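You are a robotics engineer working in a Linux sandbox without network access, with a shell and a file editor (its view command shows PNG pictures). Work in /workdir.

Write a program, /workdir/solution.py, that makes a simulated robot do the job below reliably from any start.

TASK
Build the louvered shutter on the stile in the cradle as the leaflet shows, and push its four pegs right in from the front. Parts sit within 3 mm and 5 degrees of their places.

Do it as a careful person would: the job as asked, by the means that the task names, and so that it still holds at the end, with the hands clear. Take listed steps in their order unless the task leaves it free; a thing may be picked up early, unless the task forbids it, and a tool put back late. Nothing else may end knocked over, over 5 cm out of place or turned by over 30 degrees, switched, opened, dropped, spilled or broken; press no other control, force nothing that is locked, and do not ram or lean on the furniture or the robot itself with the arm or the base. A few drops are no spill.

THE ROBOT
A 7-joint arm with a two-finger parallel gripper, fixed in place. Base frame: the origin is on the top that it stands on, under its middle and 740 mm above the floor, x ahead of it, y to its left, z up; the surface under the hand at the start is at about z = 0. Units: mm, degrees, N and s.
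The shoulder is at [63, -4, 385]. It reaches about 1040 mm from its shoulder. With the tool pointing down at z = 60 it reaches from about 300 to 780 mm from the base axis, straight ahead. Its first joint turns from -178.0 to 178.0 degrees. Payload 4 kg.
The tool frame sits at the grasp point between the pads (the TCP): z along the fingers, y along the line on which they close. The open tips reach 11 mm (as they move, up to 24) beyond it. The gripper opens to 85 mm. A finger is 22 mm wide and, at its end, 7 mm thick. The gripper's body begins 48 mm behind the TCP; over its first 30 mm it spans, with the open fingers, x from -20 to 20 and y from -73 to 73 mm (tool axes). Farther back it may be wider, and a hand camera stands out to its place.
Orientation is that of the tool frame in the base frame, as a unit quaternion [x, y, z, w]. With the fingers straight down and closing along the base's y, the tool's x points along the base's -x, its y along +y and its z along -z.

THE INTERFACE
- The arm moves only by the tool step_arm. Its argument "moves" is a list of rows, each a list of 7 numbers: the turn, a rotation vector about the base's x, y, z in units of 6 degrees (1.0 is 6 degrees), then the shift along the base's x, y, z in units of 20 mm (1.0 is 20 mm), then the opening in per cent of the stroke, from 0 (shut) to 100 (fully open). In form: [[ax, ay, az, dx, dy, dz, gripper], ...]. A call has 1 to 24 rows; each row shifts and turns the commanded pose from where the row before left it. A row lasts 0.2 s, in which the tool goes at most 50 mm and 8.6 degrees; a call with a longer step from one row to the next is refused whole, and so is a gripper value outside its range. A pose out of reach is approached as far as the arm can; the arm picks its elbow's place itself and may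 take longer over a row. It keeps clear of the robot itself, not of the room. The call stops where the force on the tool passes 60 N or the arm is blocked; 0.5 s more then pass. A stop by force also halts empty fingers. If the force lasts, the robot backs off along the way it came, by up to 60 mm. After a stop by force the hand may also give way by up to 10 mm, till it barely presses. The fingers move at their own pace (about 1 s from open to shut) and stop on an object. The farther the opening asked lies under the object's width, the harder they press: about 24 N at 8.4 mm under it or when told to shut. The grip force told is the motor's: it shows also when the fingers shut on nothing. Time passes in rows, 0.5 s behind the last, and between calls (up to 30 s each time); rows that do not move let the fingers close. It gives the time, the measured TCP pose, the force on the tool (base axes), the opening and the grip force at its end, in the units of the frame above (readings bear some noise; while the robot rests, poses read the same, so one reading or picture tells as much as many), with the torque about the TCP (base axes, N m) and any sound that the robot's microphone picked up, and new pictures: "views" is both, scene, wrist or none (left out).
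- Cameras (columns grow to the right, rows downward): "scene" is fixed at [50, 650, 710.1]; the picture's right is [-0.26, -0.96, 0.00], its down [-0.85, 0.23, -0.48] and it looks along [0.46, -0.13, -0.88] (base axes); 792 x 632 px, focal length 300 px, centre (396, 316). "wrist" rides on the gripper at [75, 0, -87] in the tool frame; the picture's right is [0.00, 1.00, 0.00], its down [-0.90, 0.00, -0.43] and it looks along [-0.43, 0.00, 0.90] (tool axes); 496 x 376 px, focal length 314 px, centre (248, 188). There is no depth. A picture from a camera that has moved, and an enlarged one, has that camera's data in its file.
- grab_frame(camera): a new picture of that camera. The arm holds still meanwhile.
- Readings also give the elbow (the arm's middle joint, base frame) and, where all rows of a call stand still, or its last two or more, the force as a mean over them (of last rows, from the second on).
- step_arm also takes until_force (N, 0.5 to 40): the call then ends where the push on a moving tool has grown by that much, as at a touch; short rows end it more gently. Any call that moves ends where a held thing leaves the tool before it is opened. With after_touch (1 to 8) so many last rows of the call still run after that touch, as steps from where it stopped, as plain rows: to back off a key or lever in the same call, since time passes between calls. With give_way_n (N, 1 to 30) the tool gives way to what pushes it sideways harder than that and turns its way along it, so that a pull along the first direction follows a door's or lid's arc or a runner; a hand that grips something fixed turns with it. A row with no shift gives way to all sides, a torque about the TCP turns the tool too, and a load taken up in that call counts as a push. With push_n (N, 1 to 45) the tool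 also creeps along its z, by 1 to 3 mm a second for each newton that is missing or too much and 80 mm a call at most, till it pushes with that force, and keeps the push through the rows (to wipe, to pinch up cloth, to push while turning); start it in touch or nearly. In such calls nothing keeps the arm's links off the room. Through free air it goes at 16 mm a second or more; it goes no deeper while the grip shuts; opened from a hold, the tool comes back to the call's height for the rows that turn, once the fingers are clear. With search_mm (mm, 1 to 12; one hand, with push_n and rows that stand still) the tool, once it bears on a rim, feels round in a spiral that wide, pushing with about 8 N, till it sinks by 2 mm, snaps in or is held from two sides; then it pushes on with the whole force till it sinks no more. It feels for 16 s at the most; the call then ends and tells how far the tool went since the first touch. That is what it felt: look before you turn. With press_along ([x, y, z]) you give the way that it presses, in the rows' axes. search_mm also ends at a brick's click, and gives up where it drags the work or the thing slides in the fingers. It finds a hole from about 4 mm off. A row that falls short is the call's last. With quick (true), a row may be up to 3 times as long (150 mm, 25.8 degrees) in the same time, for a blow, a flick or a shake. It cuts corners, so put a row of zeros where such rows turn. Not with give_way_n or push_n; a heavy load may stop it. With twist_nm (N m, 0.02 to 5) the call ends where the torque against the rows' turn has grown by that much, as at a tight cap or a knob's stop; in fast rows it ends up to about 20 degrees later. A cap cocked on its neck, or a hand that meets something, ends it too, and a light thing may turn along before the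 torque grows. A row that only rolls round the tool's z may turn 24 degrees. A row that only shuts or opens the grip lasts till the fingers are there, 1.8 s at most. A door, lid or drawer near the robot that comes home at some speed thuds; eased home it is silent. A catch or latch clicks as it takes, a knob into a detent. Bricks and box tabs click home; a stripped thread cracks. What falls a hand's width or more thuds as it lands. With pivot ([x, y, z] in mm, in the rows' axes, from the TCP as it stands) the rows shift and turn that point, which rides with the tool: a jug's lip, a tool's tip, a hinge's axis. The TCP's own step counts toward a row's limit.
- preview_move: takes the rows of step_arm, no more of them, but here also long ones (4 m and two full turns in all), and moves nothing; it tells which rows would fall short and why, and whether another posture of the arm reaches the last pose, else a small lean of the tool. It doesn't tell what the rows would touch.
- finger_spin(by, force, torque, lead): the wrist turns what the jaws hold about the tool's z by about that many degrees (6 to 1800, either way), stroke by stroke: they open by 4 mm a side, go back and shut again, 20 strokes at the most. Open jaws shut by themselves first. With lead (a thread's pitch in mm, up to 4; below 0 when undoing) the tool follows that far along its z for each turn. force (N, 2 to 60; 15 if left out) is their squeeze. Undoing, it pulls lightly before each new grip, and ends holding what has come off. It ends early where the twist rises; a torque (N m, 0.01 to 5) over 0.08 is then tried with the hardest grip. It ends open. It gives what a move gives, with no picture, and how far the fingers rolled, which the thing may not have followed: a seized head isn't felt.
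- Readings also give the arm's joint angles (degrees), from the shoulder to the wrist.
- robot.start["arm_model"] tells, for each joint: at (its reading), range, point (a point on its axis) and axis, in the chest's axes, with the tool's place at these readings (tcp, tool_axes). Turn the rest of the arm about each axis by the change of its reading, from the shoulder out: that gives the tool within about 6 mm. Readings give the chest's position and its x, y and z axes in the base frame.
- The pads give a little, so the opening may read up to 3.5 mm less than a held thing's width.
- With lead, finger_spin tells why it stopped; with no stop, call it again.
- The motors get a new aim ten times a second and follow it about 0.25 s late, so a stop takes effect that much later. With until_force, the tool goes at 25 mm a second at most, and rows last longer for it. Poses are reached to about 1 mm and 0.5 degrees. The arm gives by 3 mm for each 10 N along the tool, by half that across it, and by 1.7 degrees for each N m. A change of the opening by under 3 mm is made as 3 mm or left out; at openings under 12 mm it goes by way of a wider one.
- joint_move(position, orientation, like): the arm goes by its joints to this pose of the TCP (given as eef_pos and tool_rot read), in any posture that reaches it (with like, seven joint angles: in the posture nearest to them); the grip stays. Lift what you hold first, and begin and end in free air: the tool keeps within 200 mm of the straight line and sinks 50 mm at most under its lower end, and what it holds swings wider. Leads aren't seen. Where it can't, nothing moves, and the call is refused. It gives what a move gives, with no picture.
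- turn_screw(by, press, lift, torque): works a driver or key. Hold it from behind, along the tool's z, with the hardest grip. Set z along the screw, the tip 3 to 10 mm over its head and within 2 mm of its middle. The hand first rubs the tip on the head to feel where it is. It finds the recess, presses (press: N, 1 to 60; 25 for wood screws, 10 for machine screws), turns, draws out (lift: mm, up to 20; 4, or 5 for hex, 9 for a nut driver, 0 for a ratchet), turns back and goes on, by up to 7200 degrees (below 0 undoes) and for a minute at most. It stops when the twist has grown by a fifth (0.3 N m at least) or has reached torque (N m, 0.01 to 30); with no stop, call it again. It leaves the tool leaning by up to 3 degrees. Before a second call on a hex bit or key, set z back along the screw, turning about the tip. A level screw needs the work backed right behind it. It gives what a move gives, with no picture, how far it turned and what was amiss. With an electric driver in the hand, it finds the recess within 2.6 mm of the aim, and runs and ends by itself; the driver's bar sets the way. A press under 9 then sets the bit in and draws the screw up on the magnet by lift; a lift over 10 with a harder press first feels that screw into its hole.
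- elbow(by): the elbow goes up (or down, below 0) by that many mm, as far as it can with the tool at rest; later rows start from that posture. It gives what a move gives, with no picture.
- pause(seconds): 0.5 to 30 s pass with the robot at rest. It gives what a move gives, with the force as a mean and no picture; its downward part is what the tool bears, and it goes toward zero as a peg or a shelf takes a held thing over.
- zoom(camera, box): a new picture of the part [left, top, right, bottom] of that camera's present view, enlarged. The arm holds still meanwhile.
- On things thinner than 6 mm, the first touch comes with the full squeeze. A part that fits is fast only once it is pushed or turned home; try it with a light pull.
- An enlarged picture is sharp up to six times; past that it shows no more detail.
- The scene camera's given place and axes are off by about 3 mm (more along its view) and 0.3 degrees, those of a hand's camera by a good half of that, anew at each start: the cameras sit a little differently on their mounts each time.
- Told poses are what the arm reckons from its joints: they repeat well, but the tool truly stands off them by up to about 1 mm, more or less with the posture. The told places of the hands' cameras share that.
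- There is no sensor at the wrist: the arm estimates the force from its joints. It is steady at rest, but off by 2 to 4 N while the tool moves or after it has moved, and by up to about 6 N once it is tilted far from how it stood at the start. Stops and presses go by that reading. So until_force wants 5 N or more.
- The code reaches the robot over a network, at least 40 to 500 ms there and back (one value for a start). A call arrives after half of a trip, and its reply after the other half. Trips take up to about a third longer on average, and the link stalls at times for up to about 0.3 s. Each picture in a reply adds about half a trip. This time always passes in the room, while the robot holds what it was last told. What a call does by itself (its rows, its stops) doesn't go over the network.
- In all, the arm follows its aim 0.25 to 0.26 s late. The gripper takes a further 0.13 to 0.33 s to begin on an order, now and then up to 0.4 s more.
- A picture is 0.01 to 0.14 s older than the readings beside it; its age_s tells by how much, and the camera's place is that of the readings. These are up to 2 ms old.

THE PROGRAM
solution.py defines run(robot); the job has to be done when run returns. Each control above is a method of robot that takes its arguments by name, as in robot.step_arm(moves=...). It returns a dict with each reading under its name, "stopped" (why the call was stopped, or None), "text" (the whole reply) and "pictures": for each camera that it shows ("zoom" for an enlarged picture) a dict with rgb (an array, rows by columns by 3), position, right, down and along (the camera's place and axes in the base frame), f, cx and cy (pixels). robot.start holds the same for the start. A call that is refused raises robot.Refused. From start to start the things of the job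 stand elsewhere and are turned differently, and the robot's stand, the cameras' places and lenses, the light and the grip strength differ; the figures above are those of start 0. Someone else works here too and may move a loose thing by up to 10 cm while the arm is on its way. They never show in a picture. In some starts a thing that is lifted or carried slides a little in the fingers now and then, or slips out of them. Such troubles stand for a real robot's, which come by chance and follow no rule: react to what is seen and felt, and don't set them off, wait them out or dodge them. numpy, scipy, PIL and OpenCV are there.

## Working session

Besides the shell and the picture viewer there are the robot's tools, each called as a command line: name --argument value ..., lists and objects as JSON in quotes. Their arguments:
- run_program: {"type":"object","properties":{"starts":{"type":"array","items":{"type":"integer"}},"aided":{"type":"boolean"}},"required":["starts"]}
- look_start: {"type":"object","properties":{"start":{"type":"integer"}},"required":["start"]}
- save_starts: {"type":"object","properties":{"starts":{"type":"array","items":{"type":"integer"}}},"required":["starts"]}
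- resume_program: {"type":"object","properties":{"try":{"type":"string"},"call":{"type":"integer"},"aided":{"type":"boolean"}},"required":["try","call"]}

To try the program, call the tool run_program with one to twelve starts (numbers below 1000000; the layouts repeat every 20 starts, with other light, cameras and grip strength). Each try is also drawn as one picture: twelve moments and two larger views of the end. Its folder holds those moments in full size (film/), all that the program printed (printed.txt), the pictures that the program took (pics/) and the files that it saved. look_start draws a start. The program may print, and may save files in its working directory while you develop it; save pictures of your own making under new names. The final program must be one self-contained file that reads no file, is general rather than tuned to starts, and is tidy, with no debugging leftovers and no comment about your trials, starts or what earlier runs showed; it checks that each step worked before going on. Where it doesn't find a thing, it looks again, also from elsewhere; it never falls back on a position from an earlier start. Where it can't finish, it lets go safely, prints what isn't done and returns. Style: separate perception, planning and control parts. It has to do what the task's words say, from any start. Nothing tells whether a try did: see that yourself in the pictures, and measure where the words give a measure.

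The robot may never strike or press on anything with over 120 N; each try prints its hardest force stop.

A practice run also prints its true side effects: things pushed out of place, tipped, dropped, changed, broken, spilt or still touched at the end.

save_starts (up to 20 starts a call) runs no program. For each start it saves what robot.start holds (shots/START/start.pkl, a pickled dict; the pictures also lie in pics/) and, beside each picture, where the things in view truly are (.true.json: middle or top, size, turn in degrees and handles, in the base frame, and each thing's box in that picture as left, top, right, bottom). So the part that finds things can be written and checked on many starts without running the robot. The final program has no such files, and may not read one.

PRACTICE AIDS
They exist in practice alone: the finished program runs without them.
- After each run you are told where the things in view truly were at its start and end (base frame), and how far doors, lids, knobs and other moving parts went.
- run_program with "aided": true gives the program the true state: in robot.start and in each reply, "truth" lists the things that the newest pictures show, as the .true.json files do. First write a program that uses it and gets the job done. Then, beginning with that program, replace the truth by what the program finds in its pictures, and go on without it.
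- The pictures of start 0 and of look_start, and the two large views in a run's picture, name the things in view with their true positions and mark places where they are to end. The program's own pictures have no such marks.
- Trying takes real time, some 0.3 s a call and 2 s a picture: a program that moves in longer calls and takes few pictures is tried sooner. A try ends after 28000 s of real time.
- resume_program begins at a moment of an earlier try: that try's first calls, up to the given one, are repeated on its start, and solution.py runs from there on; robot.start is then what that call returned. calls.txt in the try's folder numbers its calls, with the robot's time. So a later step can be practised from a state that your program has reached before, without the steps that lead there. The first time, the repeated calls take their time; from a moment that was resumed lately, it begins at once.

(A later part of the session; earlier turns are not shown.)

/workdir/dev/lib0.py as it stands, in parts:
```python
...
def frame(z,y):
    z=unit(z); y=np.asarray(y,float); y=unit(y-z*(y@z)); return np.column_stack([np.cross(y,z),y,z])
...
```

run_program --starts '[7]'

```text
start 7: the program ran to its end; ended at 65 s after 45 calls; force stops 0; side effects: none; picture: runs/008_start7/film.png
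truly, at the start (base frame, mm): upper shutter stile middle [141.0, -212.0, 18.0], turned 159.0 degrees; tenoned shutter rail middle [272.0, 545.0, 15.0], turned 84.0 degrees; tenoned shutter rail middle [301.0, 649.0, 15.0], turned 85.0 degrees; louver slat middle [308.0, -90.0, 15.0], turned 93.0 degrees; louver slat middle [335.0, -30.0, 15.0], turned 84.0 degrees; louver slat middle [318.0, 30.0, 15.0], turned 90.0 degrees; louver slat middle [311.0, 100.0, 15.0], turned 90.0 degrees; louver slat middle [327.0, 153.0, 15.0], turned 88.0 degrees; louver slat middle [335.0, 219.0, 15.0], turned 90.0 degrees; louver slat middle [316.0, 269.0, 15.0], turned 91.0 degrees; louver slat middle [304.0, 322.0, 15.0], turned 86.0 degrees; louver slat middle [307.0, 387.0, 15.0], turned 94.0 degrees; louver slat middle [320.0, 462.0, 15.0], turned 83.0 degrees; square walnut peg middle [153.0, 473.0, 8.0], turned 103.0 degrees; square walnut peg middle [141.0, 539.0, 8.0], turned 87.0 degrees; square walnut peg middle [144.0, 607.0, 8.0], turned -40.0 degrees
truly, at the end (base frame, mm): upper shutter stile middle [141.0, -212.0, 18.0], turned 159.0 degrees; tenoned shutter rail middle [301.0, 649.0, 15.0], turned 85.0 degrees; louver slat middle [308.0, -90.0, 15.0], turned 93.0 degrees; louver slat middle [335.0, -30.0, 15.0], turned 84.0 degrees; louver slat middle [318.0, 30.0, 15.0], turned 90.0 degrees; louver slat middle [311.0, 100.0, 15.0], turned 90.0 degrees; louver slat middle [327.0, 153.0, 15.0], turned 88.0 degrees; louver slat middle [335.0, 219.0, 15.0], turned 90.0 degrees; louver slat middle [316.0, 269.0, 15.0], turned 91.0 degrees; louver slat middle [304.0, 322.0, 15.0], turned 86.0 degrees; square walnut peg middle [161.0, 725.0, 8.0], turned 88.0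 degrees; lower shutter stile middle [165.0, 210.0, 36.0], turned 90.0 degrees
dp [-0.2 -0.9 -0.3] rv [0.06 0.25 0.  ] tip [-0.81 -0.76 -0.3 ] F [1.6, 1.3, -0.3] None
[0, 0, -15] t 35.1 dp [ -0.4  -0.6 -15.6] rv [-0.02  0.16 -0.  ] tip [ -0.79  -0.64 -15.6 ] F [-1.0, 2.3, 0.2] None
[0, 0, 15] t 37.0 dp [-0.3 -0.2 -0.5] rv [0. 0. 0.] tip [-0.3 -0.2 -0.5] F [-1.4, -0.5, -1.4] None
pause t 39.8 dp [-0.2 -0.2 -0.7] rv [-0.02  0.16 -0.  ] tip [-0.59 -0.24 -0.7 ] F [-1.4, -0.5, -1.4] None
go [400 250 300] err [-5.  -0.6 -2.1] 113.58 F [-1.3, -0.4, -2.3] q [-0.1, 80.4, -119.6, 100.2, 74.1, 117.0, 175.2] t 40.9
grip 0 0.0 19.1 43.3
go [ 330 -120  100] err [ 35.8 210.4 112.5] 0.16 F [-1.0, 0.5, -0.9] q [-22.5, 92.4, -122.1, 125.1, 72.8, 117.4, 175.4] t 45.2
go [ 330 -120   40] err [ 33.2 203.2 165.8] 0.23 F [0.9, 1.4, -1.7] q [-23.5, 93.3, -121.7, 126.2, 73.1, 117.4, 175.7] t 46.3
[0, 0, -30] t 49.2 dp [ -1.1   0.3 -29.6] rv [ 0.03 -0.32 -0.32] tip [ -0.31   0.38 -29.6 ] F [-0.9, 0.0, -1.2] None
time: 49.2
eef_pos: [362.1, 83.5, 176.2]
tool_rot: [0.772, -0.635, 0.005, -0.003]
ft_force: [-0.9, 0.0, -1.2]
wrist_torque: [-0.23, -0.01, 0.05]
width: 0.0
grip_force: 19.4
joint angles: [-23.8, 97.3, -119.0, 128.5, 77.7, 117.3, 175.5]
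elbow: [435.9, -182.2, 337.0]
joints allow a turn about the tool's z of: [360.0, 0.0]
chest position: [0.1, -0.1, 385.0]
chest axes: [[1.0, 0.0, 0.0], [0.0, 1.0, 0.0], [0.0, 0.0, 1.0]]
[0, 0, 0] t 50.4 dp [ -1.1   0.2 -29.7] rv [ 0.03 -0.32 -0.32] tip [ -0.31   0.28 -29.7 ] F [-0.9, 0.0, -1.2] None
[0, 0, 1] t 51.6 dp [ -1.1   0.2 -28.5] rv [ 0.03 -0.32 -0.32] tip [ -0.31   0.28 -28.5 ] F [-0.3, -0.1, -1.7] None
[0, 0, 1] t 53.5 dp [ -1.2   0.1 -27.7] rv [ 0.03 -0.32 -0.32] tip [ -0.41   0.18 -27.7 ] F [-0.1, -0.2, -1.7] None
[0, 0, 1] t 54.5 dp [ -1.1   0.1 -26.7] rv [ 0.03 -0.32 -0.32] tip [ -0.31   0.18 -26.7 ] F [-0.9, -0.2, -1.5] None
[0, 0, 5] t 55.6 dp [ -0.4   0.1 -21.4] rv [ 0.03 -0.32 -0.32] tip [  0.39   0.18 -21.4 ] F [-0.9, 0.1, -1.5] None
[0, 0, -30] t 60.4 dp [ -1.4   0.3 -50.1] rv [ 0.03 -0.32 -0.32] tip [ -0.61   0.38 -50.1 ] F [-1.7, 0.3, -1.6] None
[0, 0, 0] t 61.5 dp [ -1.3   0.4 -50. ] rv [ 0.03 -0.32 -0.32] tip [ -0.51   0.48 -50.  ] F [-1.6, 0.3, -1.5] None
[0, 0, -3] t 62.5 dp [ -2.    0.3 -53.5] rv [ 0.11 -0.23 -0.32] tip [ -1.43   0.56 -53.5 ] F [-2.2, 0.5, -2.0] None
[0, 0, -3] t 63.6 dp [ -1.9   0.5 -56.2] rv [-0.45 -0.37 -0.9 ] tip [ -1.    -0.6  -56.19] F [0.1, 1.0, -1.2] None
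[0, 0, 20] t 64.7 dp [ -1.5   0.2 -35.7] rv [-0.02 -0.57 -0.32] tip [ -0.1    0.14 -35.69] F [0.1, 1.2, -2.5] None
```

```bash
cd /workdir; cat $(ls -d runs/* | tail -1)/printed.txt | head -40
```

```text
go [400 250 300] err [ 0.1 -0.8 -0.7] 0.17 F [-0.6, 0.4, -2.1] q [-8.5, 59.5, -95.2, 99.0, 59.2, 89.8, 175.2] t 2.9
go [400 250 300] err [-2.  -0.8 -1. ] 113.99 F [0.9, 0.6, -2.9] q [0.0, 80.7, -120.0, 99.7, 74.5, 117.5, 175.1] t 4.7
go [280. 200. 220.] err [116.6  50.1  78.8] 119.43 F [0.7, 1.2, -2.5] q [0.1, 80.6, -120.0, 99.8, 74.4, 117.5, 175.4] t 5.7
pause t 7.0 dp [ 0.1 -0.1 -0.1] rv [-0.02  0.16 -0.  ] tip [-0.29 -0.14 -0.1 ] F [0.7, 1.2, -2.5] None
pause t 9.9 dp [ 0.1 -0.1 -0.1] rv [-0.02  0.16 -0.  ] tip [-0.29 -0.14 -0.1 ] F [0.8, 1.2, -2.6] None
[0.3, 0, 0] t 10.9 dp [ 0.1 -0.1 -0.1] rv [-0.02  0.16 -0.  ] tip [-0.29 -0.14 -0.1 ] F [0.7, 1.2, -2.5] None
[0.3, 0, 0] t 12.0 dp [ 0.1 -0.1 -0.1] rv [-0.02  0.16 -0.  ] tip [-0.29 -0.14 -0.1 ] F [0.7, 1.2, -2.5] None
[0.3, 0, 0] t 13.1 dp [ 0.1 -0.1 -0.1] rv [-0.02  0.16 -0.  ] tip [-0.29 -0.14 -0.1 ] F [0.8, 1.2, -2.5] None
[0.3, 0, 0] t 14.2 dp [ 0.1 -0.1 -0.1] rv [-0.02  0.16 -0.  ] tip [-0.29 -0.14 -0.1 ] F [0.7, 1.2, -2.5] None
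[0.3, 0, 0] t 15.2 dp [ 0.1 -0.1 -0.1] rv [-0.02  0.16 -0.  ] tip [-0.29 -0.14 -0.1 ] F [0.7, 1.2, -2.5] None
[-0.3, 0, 0] t 16.3 dp [ 0.1 -0.1 -0.1] rv [-0.02  0.16 -0.  ] tip [-0.29 -0.14 -0.1 ] F [0.8, 1.2, -2.5] None
[-0.3, 0, 0] t 17.3 dp [ 0.1 -0.1 -0.1] rv [-0.02  0.16 -0.  ] tip [-0.29 -0.14 -0.1 ] F [0.7, 1.2, -2.5] None
[-0.3, 0, 0] t 18.4 dp [ 0.1 -0.1 -0.1] rv [-0.02  0.16 -0.  ] tip [-0.29 -0.14 -0.1 ] F [0.7, 1.3, -2.5] None
[-0.3, 0, 0] t 19.4 dp [ 0.1 -0.1 -0.1] rv [-0.02  0.16 -0.  ] tip [-0.29 -0.14 -0.1 ] F [0.7, 1.2, -2.5] None
[-0.3, 0, 0] t 20.6 dp [ 0.1 -0.1 -0.1] rv [-0.02  0.16 -0.  ] tip [-0.29 -0.14 -0.1 ] F [0.7, 1.2, -2.5] None
[0, 0.5, 0] t 21.7 dp [ 0.1 -0.1 -0.1] rv [-0.02  0.16 -0.  ] tip [-0.29 -0.14 -0.1 ] F [0.7, 1.2, -2.6] None
[0, 0.5, 0] t 22.8 dp [ 0.1 -0.1 -0.1] rv [-0.02  0.16 -0.  ] tip [-0.29 -0.14 -0.1 ] F [0.7, 1.2, -2.6] None
[0, 0.5, 0] t 23.8 dp [-0.1  1.1  0.2] rv [-0.02  0.16 -0.  ] tip [-0.49  1.06  0.2 ] F [1.0, 0.2, -2.5] None
[0, -0.5, 0] t 24.9 dp [-0.1  1.1  0.2] rv [0.07 0.09 0.  ] tip [-0.32  1.28  0.2 ] F [1.0, 0.1, -2.6] None
[0, -0.5, 0] t 25.9 dp [ 0.2 -0.1 -0.1] rv [0.07 0.09 0.  ] tip [-0.02  0.08 -0.1 ] F [0.9, 0.3, -2.6] None
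[0, -0.5, 0] t 26.9 dp [ 0.2  0.  -0.2] rv [-0.02  0.16 -0.  ] tip [-0.19 -0.04 -0.2 ] F [0.9, 0.3, -2.6] None
[0, 0, -3] t 28.0 dp [ 0.3  0.  -3.3] rv [-0.02  0.16 -0.  ] tip [-0.09 -0.04 -3.3 ] F [0.0, 0.0, -2.9] None
[0, 0, -3] t 29.1 dp [ 0.3 -0.1 -6.1] rv [-0.02  0.16 -0.  ] tip [-0.09 -0.14 -6.1 ] F [0.4, -0.7, -2.7] None
[0, 0, -3] t 30.1 dp [ 0.1  0.  -9.3] rv [-0.02  0.16 -0.  ] tip [-0.29 -0.04 -9.3 ] F [-0.1, -0.1, -1.5] None
[0, 0, -3] t 31.1 dp [  0.2  -0.1 -12.5] rv [-0.02  0.16 -0.  ] tip [ -0.19  -0.14 -12.5 ] F [-0.7, 1.2, -0.9] None
[0, 0, -3] t 32.2 dp [ -0.2  -1.2 -14.9] rv [0.07 0.09 0.  ] tip [ -0.42  -1.02 -14.9 ] F [-1.0, 1.1, -2.0] None
[0, 0, 15] t 33.3 dp [-0.2 -0.9 -0.3] rv [0.06 0.25 0.  ] tip [-0.81 -0.76 -0.3 ] F [1.6, 1.3, -0.3] None
[0, 0, -15] t 35.1 dp [ -0.4  -0.6 -15.6] rv [-0.02  0.16 -0.  ] tip [ -0.79  -0.64 -15.6 ] F [-1.0, 2.3, 0.2] None
[0, 0, 15] t 37.0 dp [-0.3 -0.2 -0.5] rv [0. 0. 0.] tip [-0.3 -0.2 -0.5] F [-1.4, -0.5, -1.4] None
pause t 39.8 dp [-0.2 -0.2 -0.7] rv [-0.02  0.16 -0.  ] tip [-0.59 -0.24 -0.7 ] F [-1.4, -0.5, -1.4] None
go [400 250 300] err [-5.  -0.6 -2.1] 113.58 F [-1.3, -0.4, -2.3] q [-0.1, 80.4, -119.6, 100.2, 74.1, 117.0, 175.2] t 40.9
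grip 0 0.0 19.1 43.3
go [ 330 -120  100] err [ 35.8 210.4 112.5] 0.16 F [-1.0, 0.5, -0.9] q [-22.5, 92.4, -122.1, 125.1, 72.8, 117.4, 175.4] t 45.2
go [ 330 -120   40] err [ 33.2 203.2 165.8] 0.23 F [0.9, 1.4, -1.7] q [-23.5, 93.3, -121.7, 126.2, 73.1, 117.4, 175.7] t 46.3
[0, 0, -30] t 49.2 dp [ -1.1   0.3 -29.6] rv [ 0.03 -0.32 -0.32] tip [ -0.31   0.38 -29.6 ] F [-0.9, 0.0, -1.2] None
time: 49.2
eef_pos: [362.1, 83.5, 176.2]
tool_rot: [0.772, -0.635, 0.005, -0.003]
ft_force: [-0.9, 0.0, -1.2]
wrist_torque: [-0.23, -0.01, 0.05]
```

```bash
mkdir -p /workdir/src; cd /workdir; cat > src/a_base.py <<'E'
"""Builds a louvered shutter on the cradled stile and pins it with four pegs.

Lengths are in mm and angles in degrees, in the robot's base frame unless a
name says otherwise. The file has four parts: geometry, perception, planning
and control; the job itself comes last.
"""
import itertools

import cv2
import numpy as np
from scipy.optimize import least_squares
from scipy.spatial.transform import Rotation

# =============================================================================
# Geometry
# =============================================================================

EX, EY, EZ = np.eye(3)


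def unit(vector):
    vector = np.asarray(vector, float)
    return vector / np.linalg.norm(vector, axis=-1, keepdims=True)


def sin(angle):
    return np.sin(np.radians(angle))


def cos(angle):
    return np.cos(np.radians(angle))


def heading(angle):
    """The level unit vector at this bearing."""
    return np.array([cos(angle), sin(angle), 0.0])


def bearing(vector):
    return float(np.degrees(np.arctan2(vector[1], vector[0])))


def angle_between(first, second):
    return float(np.degrees(np.arccos(np.clip(unit(first) @ unit(second), -1, 1))))


def turn(rotvec):
    """The rotation matrix of a rotation vector."""
    return Rotation.from_rotvec(np.asarray(rotvec, float), degrees=True).as_matrix()


def rotvec_of(matrix):
    return Rotation.from_matrix(matrix).as_rotvec(degrees=True)


def axes_from(z_axis, y_hint):
    """Right-handed axes, as columns, with this z and a y nearest to the hint."""
    z_axis = unit(z_axis)
    y_axis = unit(y_hint - z_axis * (z_axis @ y_hint))
    return np.column_stack([np.cross(y_axis, z_axis), y_axis, z_axis])


class Pose:
    """A place and its axes. `a @ b` chains poses; `a(points)` maps points."""

    def __init__(self, position=(0, 0, 0), axes=None):
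        self.p = np.array(position, float)
        self.R = np.eye(3) if axes is None else np.array(axes, float)

    x = property(lambda self: self.R[:, 0])
    y = property(lambda self: self.R[:, 1])
    z = property(lambda self: self.R[:, 2])

    def __call__(self, points):
        return np.asarray(points, float) @ self.R.T + self.p

    def __matmul__(self, other):
        return Pose(self(other.p), self.R @ other.R)

    def inverse(self):
        return Pose(-self.p @ self.R, self.R.T)

    def local(self, points):
        return (np.asarray(points, float) - self.p) @ self.R

    def shifted(self, shift):
        return Pose(self.p + shift, self.R)

    def turned(self, rotvec, about=None):
        """This pose turned about a point, by default its own origin."""
        about = self.p if about is None else about
        rotation = turn(rotvec)
        return Pose(about + rotation @ (self.p - about), rotation @ self.R)

    def nudged(self, change):
        """This pose after a shift and a turn (six numbers) in its own axes."""
        return self @ Pose(change[:3], turn(change[3:]))

    def toward(self, other, share):
        return Pose(self.p + share * (other.p - self.p),
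                    turn(share * rotvec_of(other.R @ self.R.T)) @ self.R)


E
cat > src/k_kin.py <<'E'
class Kinematics:
    """The arm as a ball shoulder, an elbow and a ball wrist."""

    SWIVELS = np.arange(-60.0, 61.0, 7.5)
    LIMIT_MARGIN = np.array([5.0, 5.0, 10.0, 4.0, 10.0, 5.0, 8.0])

    def __init__(self, start):
        model = start["arm_model"]
        points = np.array(model["point"]) + start["chest position"]
        tcp = np.array(model["tcp"]) + start["chest position"]
        self.shoulder = np.array([points[0, 0], points[0, 1], points[1, 2]])
        self.upper_arm = np.linalg.norm(points[3] - points[1])
        self.forearm = np.linalg.norm(points[5] - points[3])
        self.hand = np.linalg.norm(tcp - points[5])
        self.limits = np.array(model["range"])

    def forward(self, joints):
        """Elbows, wrists, TCPs and tool axes for rows of joint angles."""
        q = np.atleast_2d(joints) * [1, 1, -1, 1, -1, 1, -1]
        upper = Rotation.from_euler("ZYZ", q[:, :3], degrees=True)
        fore = upper * Rotation.from_euler("Y", q[:, 3:4], degrees=True)
        tool = fore * Rotation.from_euler("ZYZ", q[:, 4:] + [0, 0, 180], degrees=True)
        elbow = self.shoulder + self.upper_arm * upper.apply(EZ)
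        wrist = elbow + self.forearm * fore.apply(EZ)
        return elbow, wrist, wrist + self.hand * tool.apply(EZ), tool.as_matrix()

    def postures(self, pose):
        """Joint angles that reach the pose well inside the limits, easiest first, and their costs."""
        reach = pose.p - self.hand * pose.z - self.shoulder
        span = np.linalg.norm(reach)
        bend = (span ** 2 - self.upper_arm ** 2 - self.forearm ** 2) / (2 * self.upper_arm * self.forearm)
        if not -1 < bend < cos(14) or np.hypot(*reach[:2]) < 150:
            return np.empty((0, 7)), np.empty(0)
        line = reach / span
        rise = unit(EZ - line * line[2])
        out = np.outer(cos(self.SWIVELS), rise) + np.outer(sin(self.SWIVELS), np.cross(line, rise))
        along = (self.upper_arm ** 2 - self.forearm ** 2 + span ** 2) / (2 * span)
        elbow = along * line + np.sqrt(self.upper_arm ** 2 - along ** 2) * out
        upper, fore = unit(elbow), unit(reach - elbow)
        hinge = unit(np.cross(upper, fore))
        shoulder_axes = np.stack([np.cross(hinge, upper), hinge, upper], axis=2)
        fore_axes = np.stack([np.cross(hinge, fore), hinge, fore], axis=2)
        wrist_axes = fore_axes.transpose(0, 2, 1) @ pose.R @ np.diag([-1.0, -1.0, 1.0])
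        shoulder = min(self._ball_angles(shoulder_axes), key=lambda q: np.abs(q[:, 2]).min())
        elbow_angle = np.full((len(upper), 1), np.degrees(np.arccos(bend)))
        joints = np.vstack([np.hstack([shoulder, elbow_angle, wrist]) for wrist in self._ball_angles(wrist_axes)])
        joints = (joints * [1, 1, -1, 1, -1, 1, -1] + 180) % 360 - 180
        room = np.minimum(joints - self.limits[:, 0], self.limits[:, 1] - joints) - self.LIMIT_MARGIN
        cost = (np.abs(np.tile(self.SWIVELS, 2)) / 30 + np.abs(joints[:, 4]) / 120
                + np.abs(joints[:, 6]) / 360 + (np.clip(1 - room / 15, 0, 1) ** 2).sum(axis=1))
        order = [i for i in np.argsort(cost) if room[i].min() > 0]
        return joints[order], cost[order]

    @staticmethod
    def _ball_angles(axes):
        """Both sets of z-y-z angles for each of these rotation matrices."""
        first = np.arctan2(axes[:, 1, 2], axes[:, 0, 2])
        second = np.arccos(np.clip(axes[:, 2, 2], -1, 1))
        third = np.arctan2(axes[:, 2, 1], -axes[:, 2, 0])
        angles = np.degrees(np.column_stack([first, second, third]))
        flipped = (angles * [1, -1, 1] + [360, 180, 360]) % 360 - 180
        return angles, flipped


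E
cat > tmp/t.py <<'E'
import pickle
exec(open('src/a_base.py').read()); exec(open('src/k_kin.py').read())
np.set_printoptions(precision=1,suppress=True,linewidth=150)
d=pickle.load(open('shots/0/start.pkl','rb'))
k=Kinematics(d); print(k.shoulder,k.upper_arm,k.forearm,k.hand)
for q in ([18.8, 91.1, -34.7, 31.3, 0.1, 110.5, 141.6],[-1.5, 38.7, -18.5, 117.0, 6.1, 50.6, 159.3],[83.6, 30.5, 33.4, 124.7, 4.6, -61.9, 161.5],[10,-20,10,130,0,60,0]):
    e,w,p,R=k.forward(q); print(p)
    J,c=k.postures(Pose(p[0],R[0])); print(J[:3],c[:3]); print(np.abs(k.forward(J)[2]-p).max(),np.abs(k.forward(J)[3]-R).max())
E
python3 tmp/t.py
```

```text
[ 60.1  -0.1 384.8] 420.78408952810946 314.4114183677177 309.5001453957655
[[412.2 332.6  84.4]]
[[ 23.1  89.1 -14.7  31.3 -17.1 111.4 148.3]
 [ 21.4  89.7 -22.   31.3 -10.8 110.9 145.9]
 [ 19.9  90.4 -29.3  31.3  -4.6 110.6 143.4]] [2.  2.1 2.3]
2.8421709430404007e-13 8.604228440844963e-16
[[311.1  79.4 155.9]]
[[ -5.1  39.6 -23.8 117.    9.8  51.1 155.1]
 [-12.2  42.2 -34.4 117.   17.6  52.7 146.3]
 [  3.   37.9 -12.2 117.    1.7  50.3 164.3]] [1.1 1.3 1.4]
2.8421709430404007e-13 1.145784855882681e-15
[[399.2 553.7 482.3]]
[[  28.    33.   -42.4  124.7   -7.7  -63.  -154.9]
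 [  89.7   33.    42.4  124.7    6.3  -62.4  155.4]
 [  96.1   37.1   52.8  124.7    8.4  -63.4  147.2]] [1.3 1.3 1.5]
5.115907697472721e-13 1.0547118733938987e-15
[[265.3   3.1 366.9]]
[[ -5.8 -19.5   0.  130.   -5.1  60.3   8.2]
 [ 10.6 -20.   10.4 130.    0.2  60.   -0.3]
 [-22.2 -20.  -10.4 130.  -10.2  61.3  16.7]] [0.1 0.3 0.5]
3.979039320256561e-13 1.1553258350005535e-15
```

```bash
cd /workdir; cat > src/c_view.py <<'E'
# =============================================================================
# Perception
# =============================================================================


class View:
    """A picture with its camera, corrected by the camera's measured mounting error."""

    def __init__(self, picture, mount=Pose()):
        self.picture = picture
        self.rgb = np.asarray(picture["rgb"], np.float32)
        self.told = Pose(picture["position"], axes_from(picture["along"], np.asarray(picture["down"])))
        self.camera = self.told @ mount
        self.f = picture["f"]
        self.centre = np.array([picture["cx"], picture["cy"]])
        self.size = np.array(self.rgb.shape[1::-1])

    def project(self, points, camera=None):
        local = (camera or self.camera).local(points)
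        return self.centre + self.f * local[..., :2] / np.maximum(local[..., 2:], 1.0)

    def rays(self, pixels):
        flat = (np.asarray(pixels, float) - self.centre) / self.f
        return np.concatenate([flat, np.ones_like(flat[..., :1])], axis=-1) @ self.camera.R.T

    def on_level(self, pixels, height):
        rays = self.rays(pixels)
        return self.camera.p + rays * (height - self.camera.p[2]) / rays[..., 2:]

    def inside(self, pixels, margin=2.0):
        return np.all((pixels > margin) & (pixels < self.size - margin), axis=-1)

    def sample(self, pixels, image=None):
        """Values of the picture (or of a map of its size) at a 2-D array of pixels."""
        grid = np.asarray(pixels, np.float32) - 0.5
        image = self.rgb if image is None else image
        return cv2.remap(image, grid[..., 0], grid[..., 1], cv2.INTER_LINEAR, borderMode=cv2.BORDER_REPLICATE)


class Outline:
    """Sample points along the borders of flat faces, in a part's own frame.

    Each point has the direction of its border, the direction in which it leaves
    the face, the face's normal and a polarity: 1 where the face is brighter than
    what lies beyond it, -1 where it is darker, 0 where either may be.
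    """

    def __init__(self, rows):
        self.rows = np.asarray(rows, float).reshape(-1, 13)
        self.points, self.along, self.outward, self.normal = (self.rows[:, i:i + 3] for i in range(0, 12, 3))
        self.polarity = self.rows[:, 12]

    def __add__(self, other):
        return Outline(np.vstack([self.rows, other.rows]))

    def where(self, keep):
        return Outline(self.rows[keep])

    @staticmethod
    def border(start, end, outward, normal, polarity=0, spacing=2.0):
        start, end = np.asarray(start, float), np.asarray(end, float)
        length = np.linalg.norm(end - start)
        inset = min(1.0, 0.25 * length)
        steps = np.linspace(inset, length - inset, max(3, int(length / spacing)))
        along = (end - start) / length
        return Outline([[*(start + step * along), *along, *outward, *normal, polarity] for step in steps])

    @staticmethod
    def rectangle(centre, half_a, half_b, polarity=0, spacing=2.0, hole=False):
        """A face, or a hole in a face, whose normal is half_a x half_b."""
        centre, half_a, half_b = (np.asarray(v, float) for v in (centre, half_a, half_b))
        normal = unit(np.cross(half_a, half_b))
        outline = Outline([])
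        for out, side in ((half_a, half_b), (-half_a, half_b), (half_b, half_a), (-half_b, half_a)):
            outward = unit(-out if hole else out)
            outline += Outline.border(centre + out - side, centre + out + side, outward, normal, polarity, spacing)
        return outline


class EdgeMatches:
    """Where the borders of an outline, expected at a pose, really lie in a view."""

    MIN_CONTRAST = 3.0

    def __init__(self, view, outline, pose, reach, hidden=None):
        points = pose(outline.points)
        pixels = view.project(points)
        sight = unit(view.camera.p - points)
        keep = view.inside(pixels, 3) & (np.sum(sight * (outline.normal @ pose.R.T), axis=1) > 0.12)
        if hidden is not None:
            keep &= ~hidden(view, points)
        self.view, self.expected = view, int(keep.sum())
        outline, points, pixels = outline.where(keep), points[keep], pixels[keep]
        self.outline, self.found, self.across, self.scale = outline, pixels, pixels, np.ones(len(points))
        if self.expected:
            self._search(pose, points, pixels, reach)

    def _search(self, pose, points, pixels, reach):
        view, outline = self.view, self.outline
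        along = unit(view.project(points + outline.along @ pose.R.T) - pixels)
        across = along[:, ::-1] * [1, -1]
        outward = view.project(points + outline.outward @ pose.R.T) - pixels
        across *= np.where(np.sum(across * outward, axis=1) < 0, -1, 1)[:, None]
        scale = view.f / view.camera.local(points)[:, 2]
        span = max(2.0, reach * np.median(scale))
        offsets = np.arange(-np.ceil(span) - 2, np.ceil(span) + 2.1, 0.5)
        line = pixels[:, None] + offsets[None, :, None] * across[:, None]
        width = np.clip(0.6 * np.median(scale), 0.7, 4.0)
        profile = np.mean([view.sample(line + k * width * along[:, None]) for k in (-1, -0.5, 0, 0.5, 1)], axis=0)
        slope = cv2.GaussianBlur(np.gradient(profile, 0.5, axis=1), (7, 1), 1.2)
        strength = np.linalg.norm(slope, axis=2) / np.sqrt(3)
        agrees = -slope.sum(axis=2) * outline.polarity[:, None] >= 0
        score = np.where(agrees & view.inside(line, 1), strength, 0.0)
        peaks = np.zeros_like(score, bool)
        peaks[:, 2:-2] = (score[:, 2:-2] >= score[:, 1:-3]) & (score[:, 2:-2] > score[:, 3:-1])
        merit = np.where(peaks, np.sqrt(score) * np.exp(-0.5 * (offsets / span) ** 2), 0.0)
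        best = np.clip(merit.argmax(axis=1), 1, len(offsets) - 2)
        rows = np.arange(len(best))
        before, top, after = (strength[rows, best + k] for k in (-1, 0, 1))
        shift = np.clip(0.5 * (before - after) / np.minimum(before - 2 * top + after, -1e-6), -1, 1)
        good = (merit[rows, best] > 0) & (top > self.MIN_CONTRAST)
        self.found = (pixels + (offsets[best] + 0.5 * shift)[:, None] * across)[good]
        self.outline, self.across, self.scale = outline.where(good), across[good], scale[good]

    def misses(self, pose, camera=None):
        """How far, in pixels, each border point at this pose lies from its match."""
        pixels = self.view.project(pose(self.outline.points), camera)
        return np.sum((pixels - self.found) * self.across, axis=1)


class Fit:
    """A part's pose, refined from a guess until its outline lies on the pictures' edges.

    `freedom` gives, for the part's three shifts and three turns, how far the
    guess may be off; zero holds that coordinate. `support` is the share of the
    visible outline that ends up on an edge.
    """

    def __init__(self, views, outline, guess, freedom, reaches=(4.0, 2.0, 0.8), hidden=None):
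        freedom = np.asarray(freedom, float)
        free = freedom > 0
        change = np.zeros(6)
        self.pose, self.support, self.count, self.matches = guess, 0.0, 0, []
        for reach in reaches:
            self.matches = [EdgeMatches(view, outline, self.pose, reach, hidden) for view in views]
            if sum(len(m.found) for m in self.matches) < 8:
                return
            noise = np.concatenate([np.maximum(0.4, 0.12 * reach * m.scale) for m in self.matches])

            def residuals(values):
                change[free] = values
                pose = guess.nudged(change)
                misses = np.concatenate([m.misses(pose) for m in self.matches]) / noise
                return np.concatenate([np.sign(misses) * np.sqrt(np.log1p(misses ** 2)), values / freedom[free]])

            change[free] = least_squares(residuals, change[free], x_scale=freedom[free], max_nfev=25).x
            self.pose = guess.nudged(change)
        self.close = [np.abs(m.misses(self.pose)) < np.maximum(0.9, 0.25 * m.scale) for m in self.matches]
        self.count = int(sum(close.sum() for close in self.close))
        self.support = self.count / max(1, sum(m.expected for m in self.matches))


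E
cat > src/b_parts.py <<'E'
# The parts. A stile's frame has x along it, z up and its origin in the middle
# of the slotted face; a slat's or rail's has z along it, y across its width.
STILE_LENGTH, STILE_WIDTH, STILE_HEIGHT = 390.0, 30.0, 36.0
STILE_TOP = 54.0
SLOT_X = (np.arange(10) - 4.5) * 29.0
SLOT_ANGLE, SLOT_LENGTH, SLOT_WIDTH = 35.0, 32.7, 6.6
MORTISE_X, MORTISE_LENGTH, MORTISE_WIDTH = np.array([-172.0, 172.0]), 28.7, 10.6
SLAT_LENGTH, SLAT_WIDTH, SLAT_THICKNESS = 147.0, 32.0, 6.0
CHAMFER = 1.5

E
cat > dev/dbg.py <<'E'
import pickle, os
from PIL import Image
np.set_printoptions(precision=2, suppress=True, linewidth=170)
def draw_fit(fit, name, scale=1):
    ims=[]
    for m,c in zip(fit.matches, getattr(fit,'close',[None]*9)):
        im=cv2.resize(m.view.rgb.astype(np.uint8),None,fx=scale,fy=scale,interpolation=cv2.INTER_CUBIC)
        if len(m.found):
            px=m.view.project(fit.pose(m.outline.points))
            for i,(p,f) in enumerate(zip(px,m.found)):
                ok=c is None or c[i]
                cv2.circle(im,tuple(np.round((f*scale-0.5)*16).astype(int)),16,(0,255,0) if ok else (255,0,0),-1,cv2.LINE_AA,4)
                if not ok: cv2.circle(im,tuple(np.round((p*scale-0.5)*16).astype(int)),12,(0,0,255),-1,cv2.LINE_AA,4)
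        ims.append(im)
    if ims: Image.fromarray(np.hstack(ims)).save(name+'.png')
def save_view(v,name,**extra):
    pickle.dump(dict(v.picture,**extra),open(name+'.pkl','wb'))
def show(v,name): Image.fromarray(v.rgb.astype(np.uint8)).save(name+'.png')
def pp(P,ref=None):
    R=P.R if ref is None else ref.R.T@P.R
    p=P.p if ref is None else ref.local(P.p)
    return f'{np.round(p,2)} rv {np.round(rotvec_of(R),2)}'
E
cat > tmp/t.py <<'E'
for f in ('src/a_base.py','src/b_parts.py','src/c_view.py','dev/dbg.py'): exec(open(f).read())
def stile_outline(sl=32.7,sw=6.6,ml=28.7,mw=10.6):
    o=Outline([])
    for x in SLOT_X: o+=Outline.rectangle([x,0,0],heading(35)*sl/2,heading(125)*sw/2,1,hole=True)
    for x in MORTISE_X: o+=Outline.rectangle([x,0,0],EX*ml/2,EY*mw/2,1,hole=True)
    return o
import time
vs=[View(pickle.load(open(f'runs/004_start0/{n}.pkl','rb'))) for n in ('top0','top1','top2','topz0','topz1','topz2','front')]
g=Pose([264,210,54],turn(EZ*90))
for v in vs:
    t=time.time(); f=Fit([v],stile_outline(),g,[5,5,5,1,1,2]); print(pp(f.pose),f.support,f.count,time.time()-t)
    m=f.matches[0]; r=m.misses(f.pose)/m.scale
    slot=np.abs(m.outline.points[:,0])<150; lng=np.abs(m.outline.along@heading(35))>0.99; ax=np.abs(m.outline.along[:,0])>0.99
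    print('    resid',[round(float(np.median(r[k])),3) for k in (slot&lng,slot&~lng,~slot&ax,~slot&~ax) if k.any()], r.std())
draw_fit(f,'tmp/a',2)
E
python3 tmp/t.py
```

```text
[264.31 209.73  53.96] rv [-1.61 -1.33 90.1 ] 0.996551724137931 289 0.029473304748535156
    resid [-0.232, -0.199, -0.222, -0.212] 0.11941567538087709
[264.37 209.95  54.04] rv [-0.88 -0.9  90.15] 1.0 411 0.03577566146850586
    resid [-0.245, -0.156, -0.305, -0.472] 0.11521608471671918
[263.93 209.74  53.96] rv [-0.36 -0.76 90.1 ] 1.0 277 0.03397011756896973
    resid [-0.277, -0.153, -0.359, -0.119] 0.12781578623161868
[264.39 209.8   54.35] rv [-1.55 -1.25 90.12] 1.0 204 0.02252960205078125
    resid [-0.136, -0.1, -0.153, -0.087] 0.06464858982593139
[264.38 210.02  54.01] rv [-0.97 -1.05 90.13] 1.0 266 0.028060197830200195
    resid [-0.149, -0.078] 0.07985660967133465
[263.94 209.74  54.03] rv [-0.7  -0.83 90.16] 0.9947916666666666 191 0.0256197452545166
    resid [-0.169, -0.079, -0.154, -0.005] 0.08800372001480823
[264.69 210.26  53.5 ] rv [-1.22 -1.32 90.13] 1.0 353 0.022153615951538086
    resid [-0.178, -0.078, -0.134, -0.116] 0.13697030330771884
```

```bash
cd /workdir; cat > src/m_arm.py <<'E'
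# =============================================================================
# Control
# =============================================================================


class Arm:
    """The robot, with a record of the pose and the opening last asked of it."""

    STROKE = 85.0

    def __init__(self, robot):
        self.robot = robot
        self.reading = robot.start
        self.aim = self.pose
        self.opening = self.STROKE
        self.mount = Pose()

    @property
    def pose(self):
        return Pose(self.reading["eef_pos"], Rotation.from_quat(self.reading["tool_rot"]).as_matrix())

    @property
    def joints(self):
        return np.array(self.reading["joint angles"], float)

    @property
    def force(self):
        return np.array(self.reading["ft_force"], float)

    @property
    def width(self):
        return self.reading["width"]

    def _row(self, start, end):
        return [*rotvec_of(end.R @ start.R.T) / 6, *(end.p - start.p) / 20, 100 * self.opening / self.STROKE]

    def follow(self, poses, **options):
        """One row to each pose in turn. False if the robot stopped on the way."""
        for first in range(0, len(poses), 24):
            batch = [self.aim] + list(poses[first:first + 24])
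            rows = [[float(v) for v in self._row(a, b)] for a, b in zip(batch, batch[1:])]
            self.reading = self.robot.step_arm(moves=rows, **options)
            if self.reading["stopped"]:
                self.aim = self.pose
                return False
            self.aim = batch[-1]
        return True

    @staticmethod
    def line(start, end, step=30.0, spin=7.0):
        count = max(np.linalg.norm(end.p - start.p) / step, np.linalg.norm(rotvec_of(end.R @ start.R.T)) / spin)
        count = max(1, int(np.ceil(count)))
        return [start.toward(end, (i + 1) / count) for i in range(count)]

    def move(self, *poses, step=30.0, **options):
        """Along straight lines through the poses."""
        stops = [self.aim, *poses]
        return self.follow([p for a, b in zip(stops, stops[1:]) for p in self.line(a, b, step)], **options)

    def swing(self, pose, joints):
        """By the joints to the pose, in the posture nearest to the one given."""
        self.reading = self.robot.joint_move(position=pose.p.tolist(), like=[float(q) for q in joints],
                                             orientation=Rotation.from_matrix(pose.R).as_quat().tolist())
        self.aim = self.pose if self.reading["stopped"] else pose
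        return not self.reading["stopped"]

    def set_opening(self, opening):
        self.opening = opening
        self.follow([self.aim])
        return self.width

    def view(self, camera="wrist", box=None):
        if box is None:
            picture = self.robot.grab_frame(camera=camera)["pictures"][camera]
        else:
            picture = self.robot.zoom(camera=camera, box=[int(round(v)) for v in box])["pictures"]["zoom"]
        return View(picture, self.mount if camera == "wrist" else Pose())


E
cat > dev/build.sh <<'E'
#!/bin/bash
# usage: build.sh extra files...
cd /workdir
cat src/*.py "$@" > solution.py
python3 -c "import ast;ast.parse(open('/workdir/solution.py').read())"
E
chmod +x dev/build.sh
cat > dev/exp1.py <<'E'
def stile_outline():
    o=Outline([])
    for x in SLOT_X: o+=Outline.rectangle([x,0,0],heading(35)*SLOT_LENGTH/2,heading(125)*SLOT_WIDTH/2,1,hole=True)
    for x in MORTISE_X: o+=Outline.rectangle([x,0,0],EX*MORTISE_LENGTH/2,EY*MORTISE_WIDTH/2,1,hole=True)
    return o
# slat frame: origin at the tip, z up along it, x = face normal toward camera, y width
SL=Outline.rectangle([3,0,73.5],EY*16,EZ*72,0)
def run(robot):
    arm=Arm(robot); kin=Kinematics(robot.start)
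    def swing(P):
        J,c=kin.postures(P); t=arm.reading['time']
        ok=arm.swing(P,J[0]); print('swing',J[0],'->',arm.joints,ok,'dt',round(arm.reading['time']-t,1),'err',pp(arm.pose,P))
    swing(Pose([250,210,200],axes_from(-EZ,-EY)))
    v=arm.view(); f=Fit([v],stile_outline(),Pose([264,210,54],turn(EZ*90)),[5,5,5,0,0,2]); stile=f.pose; print('stile',pp(stile),f.support)
    slats=[t for t in robot.start['truth'] if 'slat' in t['name']]
    beta=35
    for k,si in enumerate((1,2,3)):
        t=slats[si]; s=-heading(t['yaw']-90); top=np.array(t['centre'])-73.5*s
        z=cos(beta)*s-sin(beta)*EZ; x=sin(beta)*s+cos(beta)*EZ; R=np.column_stack([x,np.cross(z,x),z])
        G=Pose(top+s*(18-25.6)+EZ*(2.5+22.5-15),R)
        lying=Pose(top+147*s,np.column_stack([EZ,np.cross(-s,EZ),-s]))
        arm.set_opening(44)
        arm.move(arm.aim.shifted(EZ*max(0,330-arm.aim.p[2])))
        swing(G.shifted(EZ*250)); arm.move(G.shifted(EZ*25)); arm.move(G,step=8); print('at',pp(arm.pose,G),arm.force)
        print('grip',arm.set_opening(0),arm.reading['grip_force']); held=arm.pose.inverse()@lying
        arm.move(G.shifted(EZ*300))
        slot=stile@Pose([SLOT_X[3+k],0,0],turn(EZ*(35-90)))
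        H=slot.shifted(EZ*6)@held.inverse()
        swing(H.shifted(EZ*150)); arm.move(H.shifted(slot.y*-40+slot.x*30+EZ*20))
        v=arm.view(); show(v,f'h{k}'); 
        fs=Fit([v],SL,arm.pose@held,[3,2,3,1,3,0]); print('slat',pp(fs.pose,arm.pose@held),fs.support); draw_fit(fs,f'hf{k}')
        v2=arm.view(box=[248-100,0,248+100,152]); fs=Fit([v,v2],SL,fs.pose,[3,2,3,1,3,0]); print('slat',pp(fs.pose,arm.pose@held),fs.support); draw_fit(fs,f'hf{k}')
        held=arm.pose.inverse()@fs.pose
        f=Fit([v],stile_outline(),stile,[3,3,3,0,0,1]); print('stile',pp(f.pose,stile),f.support)
        slot=f.pose@Pose([SLOT_X[3+k],0,0],turn(EZ*(35-90)))
        H=slot.shifted(EZ*3)@held.inverse()
        arm.move(H.shifted(EZ*20)); arm.move(H,step=8); print('tip',pp(arm.pose@held,slot))
        show(arm.view(box=[248-60,0,248+60,91]),f'a{k}')
        depth=(-16,-5,-9)[k]
        ok=arm.move(H.shifted(EZ*(depth-3)),step=2,until_force=6); print('down',ok,arm.reading['stopped'],pp(arm.pose@held,slot),arm.force)
        show(arm.view(box=[248-60,0,248+60,91]),f'b{k}')
        arm.set_opening(37); 
        v=arm.view(); show(v,f'c{k}'); fs=Fit([v],SL,arm.pose@held,[3,2,6,1,4,0],reaches=(6,3,1)); print('released',pp(fs.pose,slot),fs.support)
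        arm.move(arm.aim.shifted(-arm.aim.z*40))
    swing(Pose([300,210,330],axes_from(-EZ,-EY)))
    swing(Pose([200,180,270],axes_from(-EZ,-EY)).turned(-EY*25))
    v=arm.view(); show(v,'top'); save_view(v,'top')
    cam=View(robot.start['pictures']['scene']); u=cam.project(stile([-29,0,70]))
    show(arm.view('scene',[u[0]-66,u[1]-53,u[0]+66,u[1]+53]),'scene')
    print([t for t in robot.grab_frame(camera='scene')['truth'] if t['centre'][2]>40])
E
dev/build.sh dev/dbg.py dev/exp1.py
```

```text
(no output)
```

run_program --starts '[0]' --aided true

```text
start 0: the program crashed; ended at 14 s after 4 calls; force stops 0; side effects: none; picture: runs/009_start0/film.png
truly, at the start (base frame, mm): upper shutter stile middle [213.0, -181.0, 18.0], turned -170.0 degrees; tenoned shutter rail middle [408.0, 538.0, 15.0], turned 112.0 degrees; tenoned shutter rail middle [399.0, 676.0, 15.0], turned 77.0 degrees; louver slat middle [396.0, -91.0, 15.0], turned 93.0 degrees; louver slat middle [429.0, -23.0, 15.0], turned 88.0 degrees; louver slat middle [418.0, 30.0, 15.0], turned 90.0 degrees; louver slat middle [420.0, 95.0, 15.0], turned 90.0 degrees; louver slat middle [396.0, 146.0, 15.0], turned 90.0 degrees; louver slat middle [399.0, 209.0, 15.0], turned 86.0 degrees; louver slat middle [410.0, 265.0, 15.0], turned 88.0 degrees; louver slat middle [405.0, 337.0, 15.0], turned 93.0 degrees; louver slat middle [418.0, 390.0, 15.0], turned 92.0 degrees; louver slat middle [418.0, 450.0, 15.0], turned 89.0 degrees; square walnut peg middle [277.0, 477.0, 8.0], turned -82.0 degrees; square walnut peg middle [253.0, 550.0, 8.0], turned 103.0 degrees; square walnut peg middle [236.0, 638.0, 8.0], turned 85.0 degrees
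truly, at the end (base frame, mm): upper shutter stile middle [213.0, -181.0, 18.0], turned -170.0 degrees; tenoned shutter rail middle [408.0, 538.0, 15.0], turned 112.0 degrees; tenoned shutter rail middle [399.0, 676.0, 15.0], turned 77.0 degrees; louver slat middle [396.0, -91.0, 15.0], turned 93.0 degrees; louver slat middle [429.0, -23.0, 15.0], turned 88.0 degrees; louver slat middle [418.0, 30.0, 15.0], turned 90.0 degrees; louver slat middle [420.0, 95.0, 15.0], turned 90.0 degrees; louver slat middle [396.0, 146.0, 15.0], turned 90.0 degrees; louver slat middle [399.0, 209.0, 15.0], turned 86.0 degrees; louver slat middle [410.0, 265.0, 15.0], turned 88.0 degrees; louver slat middle [405.0, 337.0, 15.0], turned 93.0 degrees; louver slat middle [418.0, 390.0, 15.0], turned 92.0 degrees; louver slat middle [418.0, 450.0, 15.0], turned 89.0 degrees; square walnut peg middle [277.0, 477.0, 8.0], turned -82.0 degrees; square walnut peg middle [253.0, 550.0, 8.0], turned 103.0 degrees; square walnut peg middle [236.0, 638.0, 8.0], turned 85.0 degrees
swing [ 47.89  18.15   0.   132.91   0.    28.94 -47.89] -> [ 47.4  18.2  -0.1 132.9  -0.1  28.8 -47.3] True dt 9.8 err [0.1 0.2 0.7] rv [ 0.    0.   -0.11]
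stile [262.76 210.61  54.45] rv [ 0.    0.   90.16] 1.0
Traceback (most recent call last):
  File "solution.py", line 464, in run
    swing(G.shifted(EZ*250)); arm.move(G.shifted(EZ*25)); arm.move(G,step=8); print('at',pp(arm.pose,G),arm.force)
    ~~~~~^^^^^^^^^^^^^^^^^^^
  File "solution.py", line 452, in swing
    ok=arm.swing(P,J[0]); print('swing',J[0],'->',arm.joints,ok,'dt',round(arm.reading['time']-t,1),'err',pp(arm.pose,P))
                   ~^^^
IndexError: index 0 is out of bounds for axis 0 with size 0
```

```bash
cd /workdir; cat > tmp/t.py <<'E'
import pickle
for f in ('src/a_base.py','src/k_kin.py'): exec(open(f).read())
k=Kinematics(pickle.load(open('shots/0/start.pkl','rb')))
for beta in (35,45):
  for h in (25,120):
    print('beta',beta,'h',h,' columns: angle of s from inward radial 0..180 step 15')
    for r in range(250,720,50):
        row=''
        for th in range(0,181,15):
            s=heading(180+th); z=cos(beta)*s-sin(beta)*EZ; x=sin(beta)*s+cos(beta)*EZ
            J,c=k.postures(Pose([60+r,0,h],np.column_stack([x,np.cross(z,x),z])))
            row+=f'{c[0]:5.1f}' if len(c) else '    .'
        print(r,row)
print('place: rows v, cols u')
for beta in (35,45):
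  for v in (105,150,200,250,290):
    row=''
    for u in range(50,460,50):
        n=heading(35); s=-EZ; z=cos(beta)*s-sin(beta)*n; x=sin(beta)*s+cos(beta)*n
        J,c=k.postures(Pose([60+v+8,u+5,205],np.column_stack([x,np.cross(z,x),z])))
        row+=f'{c[0]:5.1f}' if len(c) else '    .'
    print(beta,v,row)
E
python3 tmp/t.py
```

```text
beta 35 h 25  columns: angle of s from inward radial 0..180 step 15
250   1.7  1.5  1.3  1.2  1.2  1.2  1.1  1.0  1.1  1.8    .    .    .
300   1.9  1.6  1.3  1.2  1.2  1.2  1.1  1.0  0.9  1.4    .    .    .
350   2.1  1.7  1.3  1.2  1.1  1.2  1.1  1.0  0.8  0.9    .    .    .
400   2.9  1.9  1.2  1.1  1.0  1.1  1.1  0.9  0.8  0.7  1.1    .    .
450     .    .  1.7  0.8  0.8  0.9  1.1  1.0  0.8  0.6  0.6  0.9  1.0
500     .    .    .    .  0.7  0.8  0.9  1.0  0.8  0.6  0.4  0.3  0.2
550     .    .    .    .    .  0.7  0.8  1.0  0.9  0.6  0.4  0.2  0.0
600     .    .    .    .    .    .  0.8  0.9  0.9  0.7  0.4  0.2  0.0
650     .    .    .    .    .    .  0.8  0.9  1.0  0.7  0.5  0.2  0.0
700     .    .    .    .    .    .    .  0.8  1.0  0.8  0.5  0.2  0.0
beta 35 h 120  columns: angle of s from inward radial 0..180 step 15
250   1.7  1.4  1.3  1.2  1.2  1.2  1.1  1.2  1.9    .    .    .    .
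300   1.8  1.5  1.2  1.1  1.1  1.2  1.1  1.0  1.3    .    .    .    .
350   2.0  1.5  1.2  1.1  1.1  1.1  1.1  1.0  0.9    .    .    .    .
400   3.0  1.9  1.1  0.9  0.9  1.0  1.1  1.0  0.8  1.0    .    .    .
450     .    .  1.8  0.9  0.7  0.8  0.9  1.0  0.8  0.7  1.2    .    .
500     .    .    .  2.0  0.7  0.7  0.8  1.0  0.9  0.6  0.6  1.0    .
550     .    .    .    .  1.5  0.7  0.8  0.9  0.9  0.7  0.4  0.3  0.2
600     .    .    .    .    .  0.8  0.8  0.9  1.0  0.7  0.5  0.2  0.0
650     .    .    .    .    .    .  0.8  0.8  1.0  0.8  0.5  0.2  0.0
700     .    .    .    .    .    .    .  0.8  0.9  0.9  0.6  0.3  0.0
beta 45 h 25  columns: angle of s from inward radial 0..180 step 15
250   1.6  1.4  1.3  1.2  1.2  1.2  1.1  1.0  1.6    .    .    .    .
300   1.7  1.4  1.2  1.1  1.1  1.2  1.0  0.9  1.0    .    .    .    .
350   1.9  1.5  1.2  1.0  1.0  1.1  1.1  0.9  0.8  1.2    .    .    .
400   2.2  1.6  1.1  1.0  0.9  1.0  1.1  0.9  0.7  0.7  1.2    .    .
450   2.5  1.7  1.1  0.9  0.8  0.8  1.0  1.0  0.8  0.6  0.5  0.8  0.9
500     .    .  1.2  0.6  0.7  0.7  0.8  1.0  0.8  0.6  0.4  0.3  0.2
550     .    .    .    .  0.6  0.7  0.8  0.9  0.9  0.6  0.4  0.2  0.0
600     .    .    .    .    .  0.7  0.7  0.9  1.0  0.7  0.4  0.2  0.0
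650     .    .    .    .    .    .  0.7  0.8  0.9  0.8  0.5  0.2  0.0
700     .    .    .    .    .    .    .  0.7  0.9  0.9  0.7  0.3  0.0
beta 45 h 120  columns: angle of s from inward radial 0..180 step 15
250   1.6  1.3  1.2  1.1  1.1  1.2  1.1  1.5    .    .    .    .    .
300   1.7  1.4  1.1  1.0  1.0  1.1  1.1  1.0  1.6    .    .    .    .
350   1.8  1.4  1.1  1.0  0.9  1.0  1.1  1.0  1.0    .    .    .    .
400   2.1  1.5  1.0  0.9  0.8  0.8  1.0  1.0  0.8  1.0    .    .    .
450   2.8  1.7  1.0  0.7  0.7  0.7  0.8  1.0  0.9  0.6  1.0    .    .
500     .    .  1.4  0.6  0.7  0.7  0.8  0.9  0.9  0.7  0.5  0.6  0.6
550     .    .    .  1.8  0.6  0.7  0.8  0.9  1.0  0.8  0.5  0.2  0.0
600     .    .    .    .    .  0.7  0.7  0.8  0.9  0.8  0.6  0.3  0.0
650     .    .    .    .    .    .  0.7  0.8  0.9  0.9  0.7  0.3  0.0
700     .    .    .    .    .    .    .  0.7  0.8  1.0  0.8  0.4  0.0
place: rows v, cols u
35 105   0.2  0.0  0.1  0.1  0.1  0.2  0.2  0.2  0.2
35 150   0.1  0.0  0.0  0.1  0.1  0.1  0.1  0.2  0.2
35 200   0.1  0.0  0.0  0.0  0.1  0.1  0.1  0.1  0.2
35 250   0.1  0.1  0.0  0.0  0.0  0.1  0.1  0.1  0.5
35 290   0.1  0.1  0.0  0.0  0.0  0.1  0.1  0.3    .
45 105   0.0  0.0  0.1  0.1  0.1  0.2  0.2  0.2  0.3
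45 150   0.1  0.0  0.0  0.1  0.1  0.1  0.2  0.2  0.7
45 200   0.1  0.0  0.0  0.0  0.1  0.1  0.1  0.5    .
45 250   0.1  0.1  0.0  0.0  0.0  0.1  0.4    .    .
45 290   0.1  0.1  0.0  0.0  0.0  0.3  1.0    .    .
```

```bash
cd /workdir; python3 - <<'E'
s=open('dev/exp1.py').read()
s=s.replace("swing(Pose([250,210,200],axes_from(-EZ,-EY)))","swing(Pose([230,260,200],axes_from(-EZ,-EY)).turned(EY*10))")
s=s.replace("Pose([264,210,54],turn(EZ*90))","Pose([165,210,54],turn(EZ*90))")
s=s.replace("G.shifted(EZ*250)","G.shifted(EZ*200)").replace("G.shifted(EZ*300)","G.shifted(EZ*200)")
s=s.replace("arm.move(arm.aim.shifted(EZ*max(0,330-arm.aim.p[2])))","arm.move(arm.aim.shifted(EZ*max(0,280-arm.aim.p[2])))")
s=s.replace("(1,2,3)","(3,4,5)")
s=s.replace("""    swing(Pose([300,210,330],axes_from(-EZ,-EY)))
    swing(Pose([200,180,270],axes_from(-EZ,-EY)).turned(-EY*25))""","""    arm.move(arm.aim.shifted(EZ*60))
    swing(Pose([200,200,270],axes_from(-EZ,-EY)).turned(EY*10))""")
open('dev/exp1.py','w').write(s)
E
dev/build.sh dev/dbg.py dev/exp1.py
```

```text
(no output)
```

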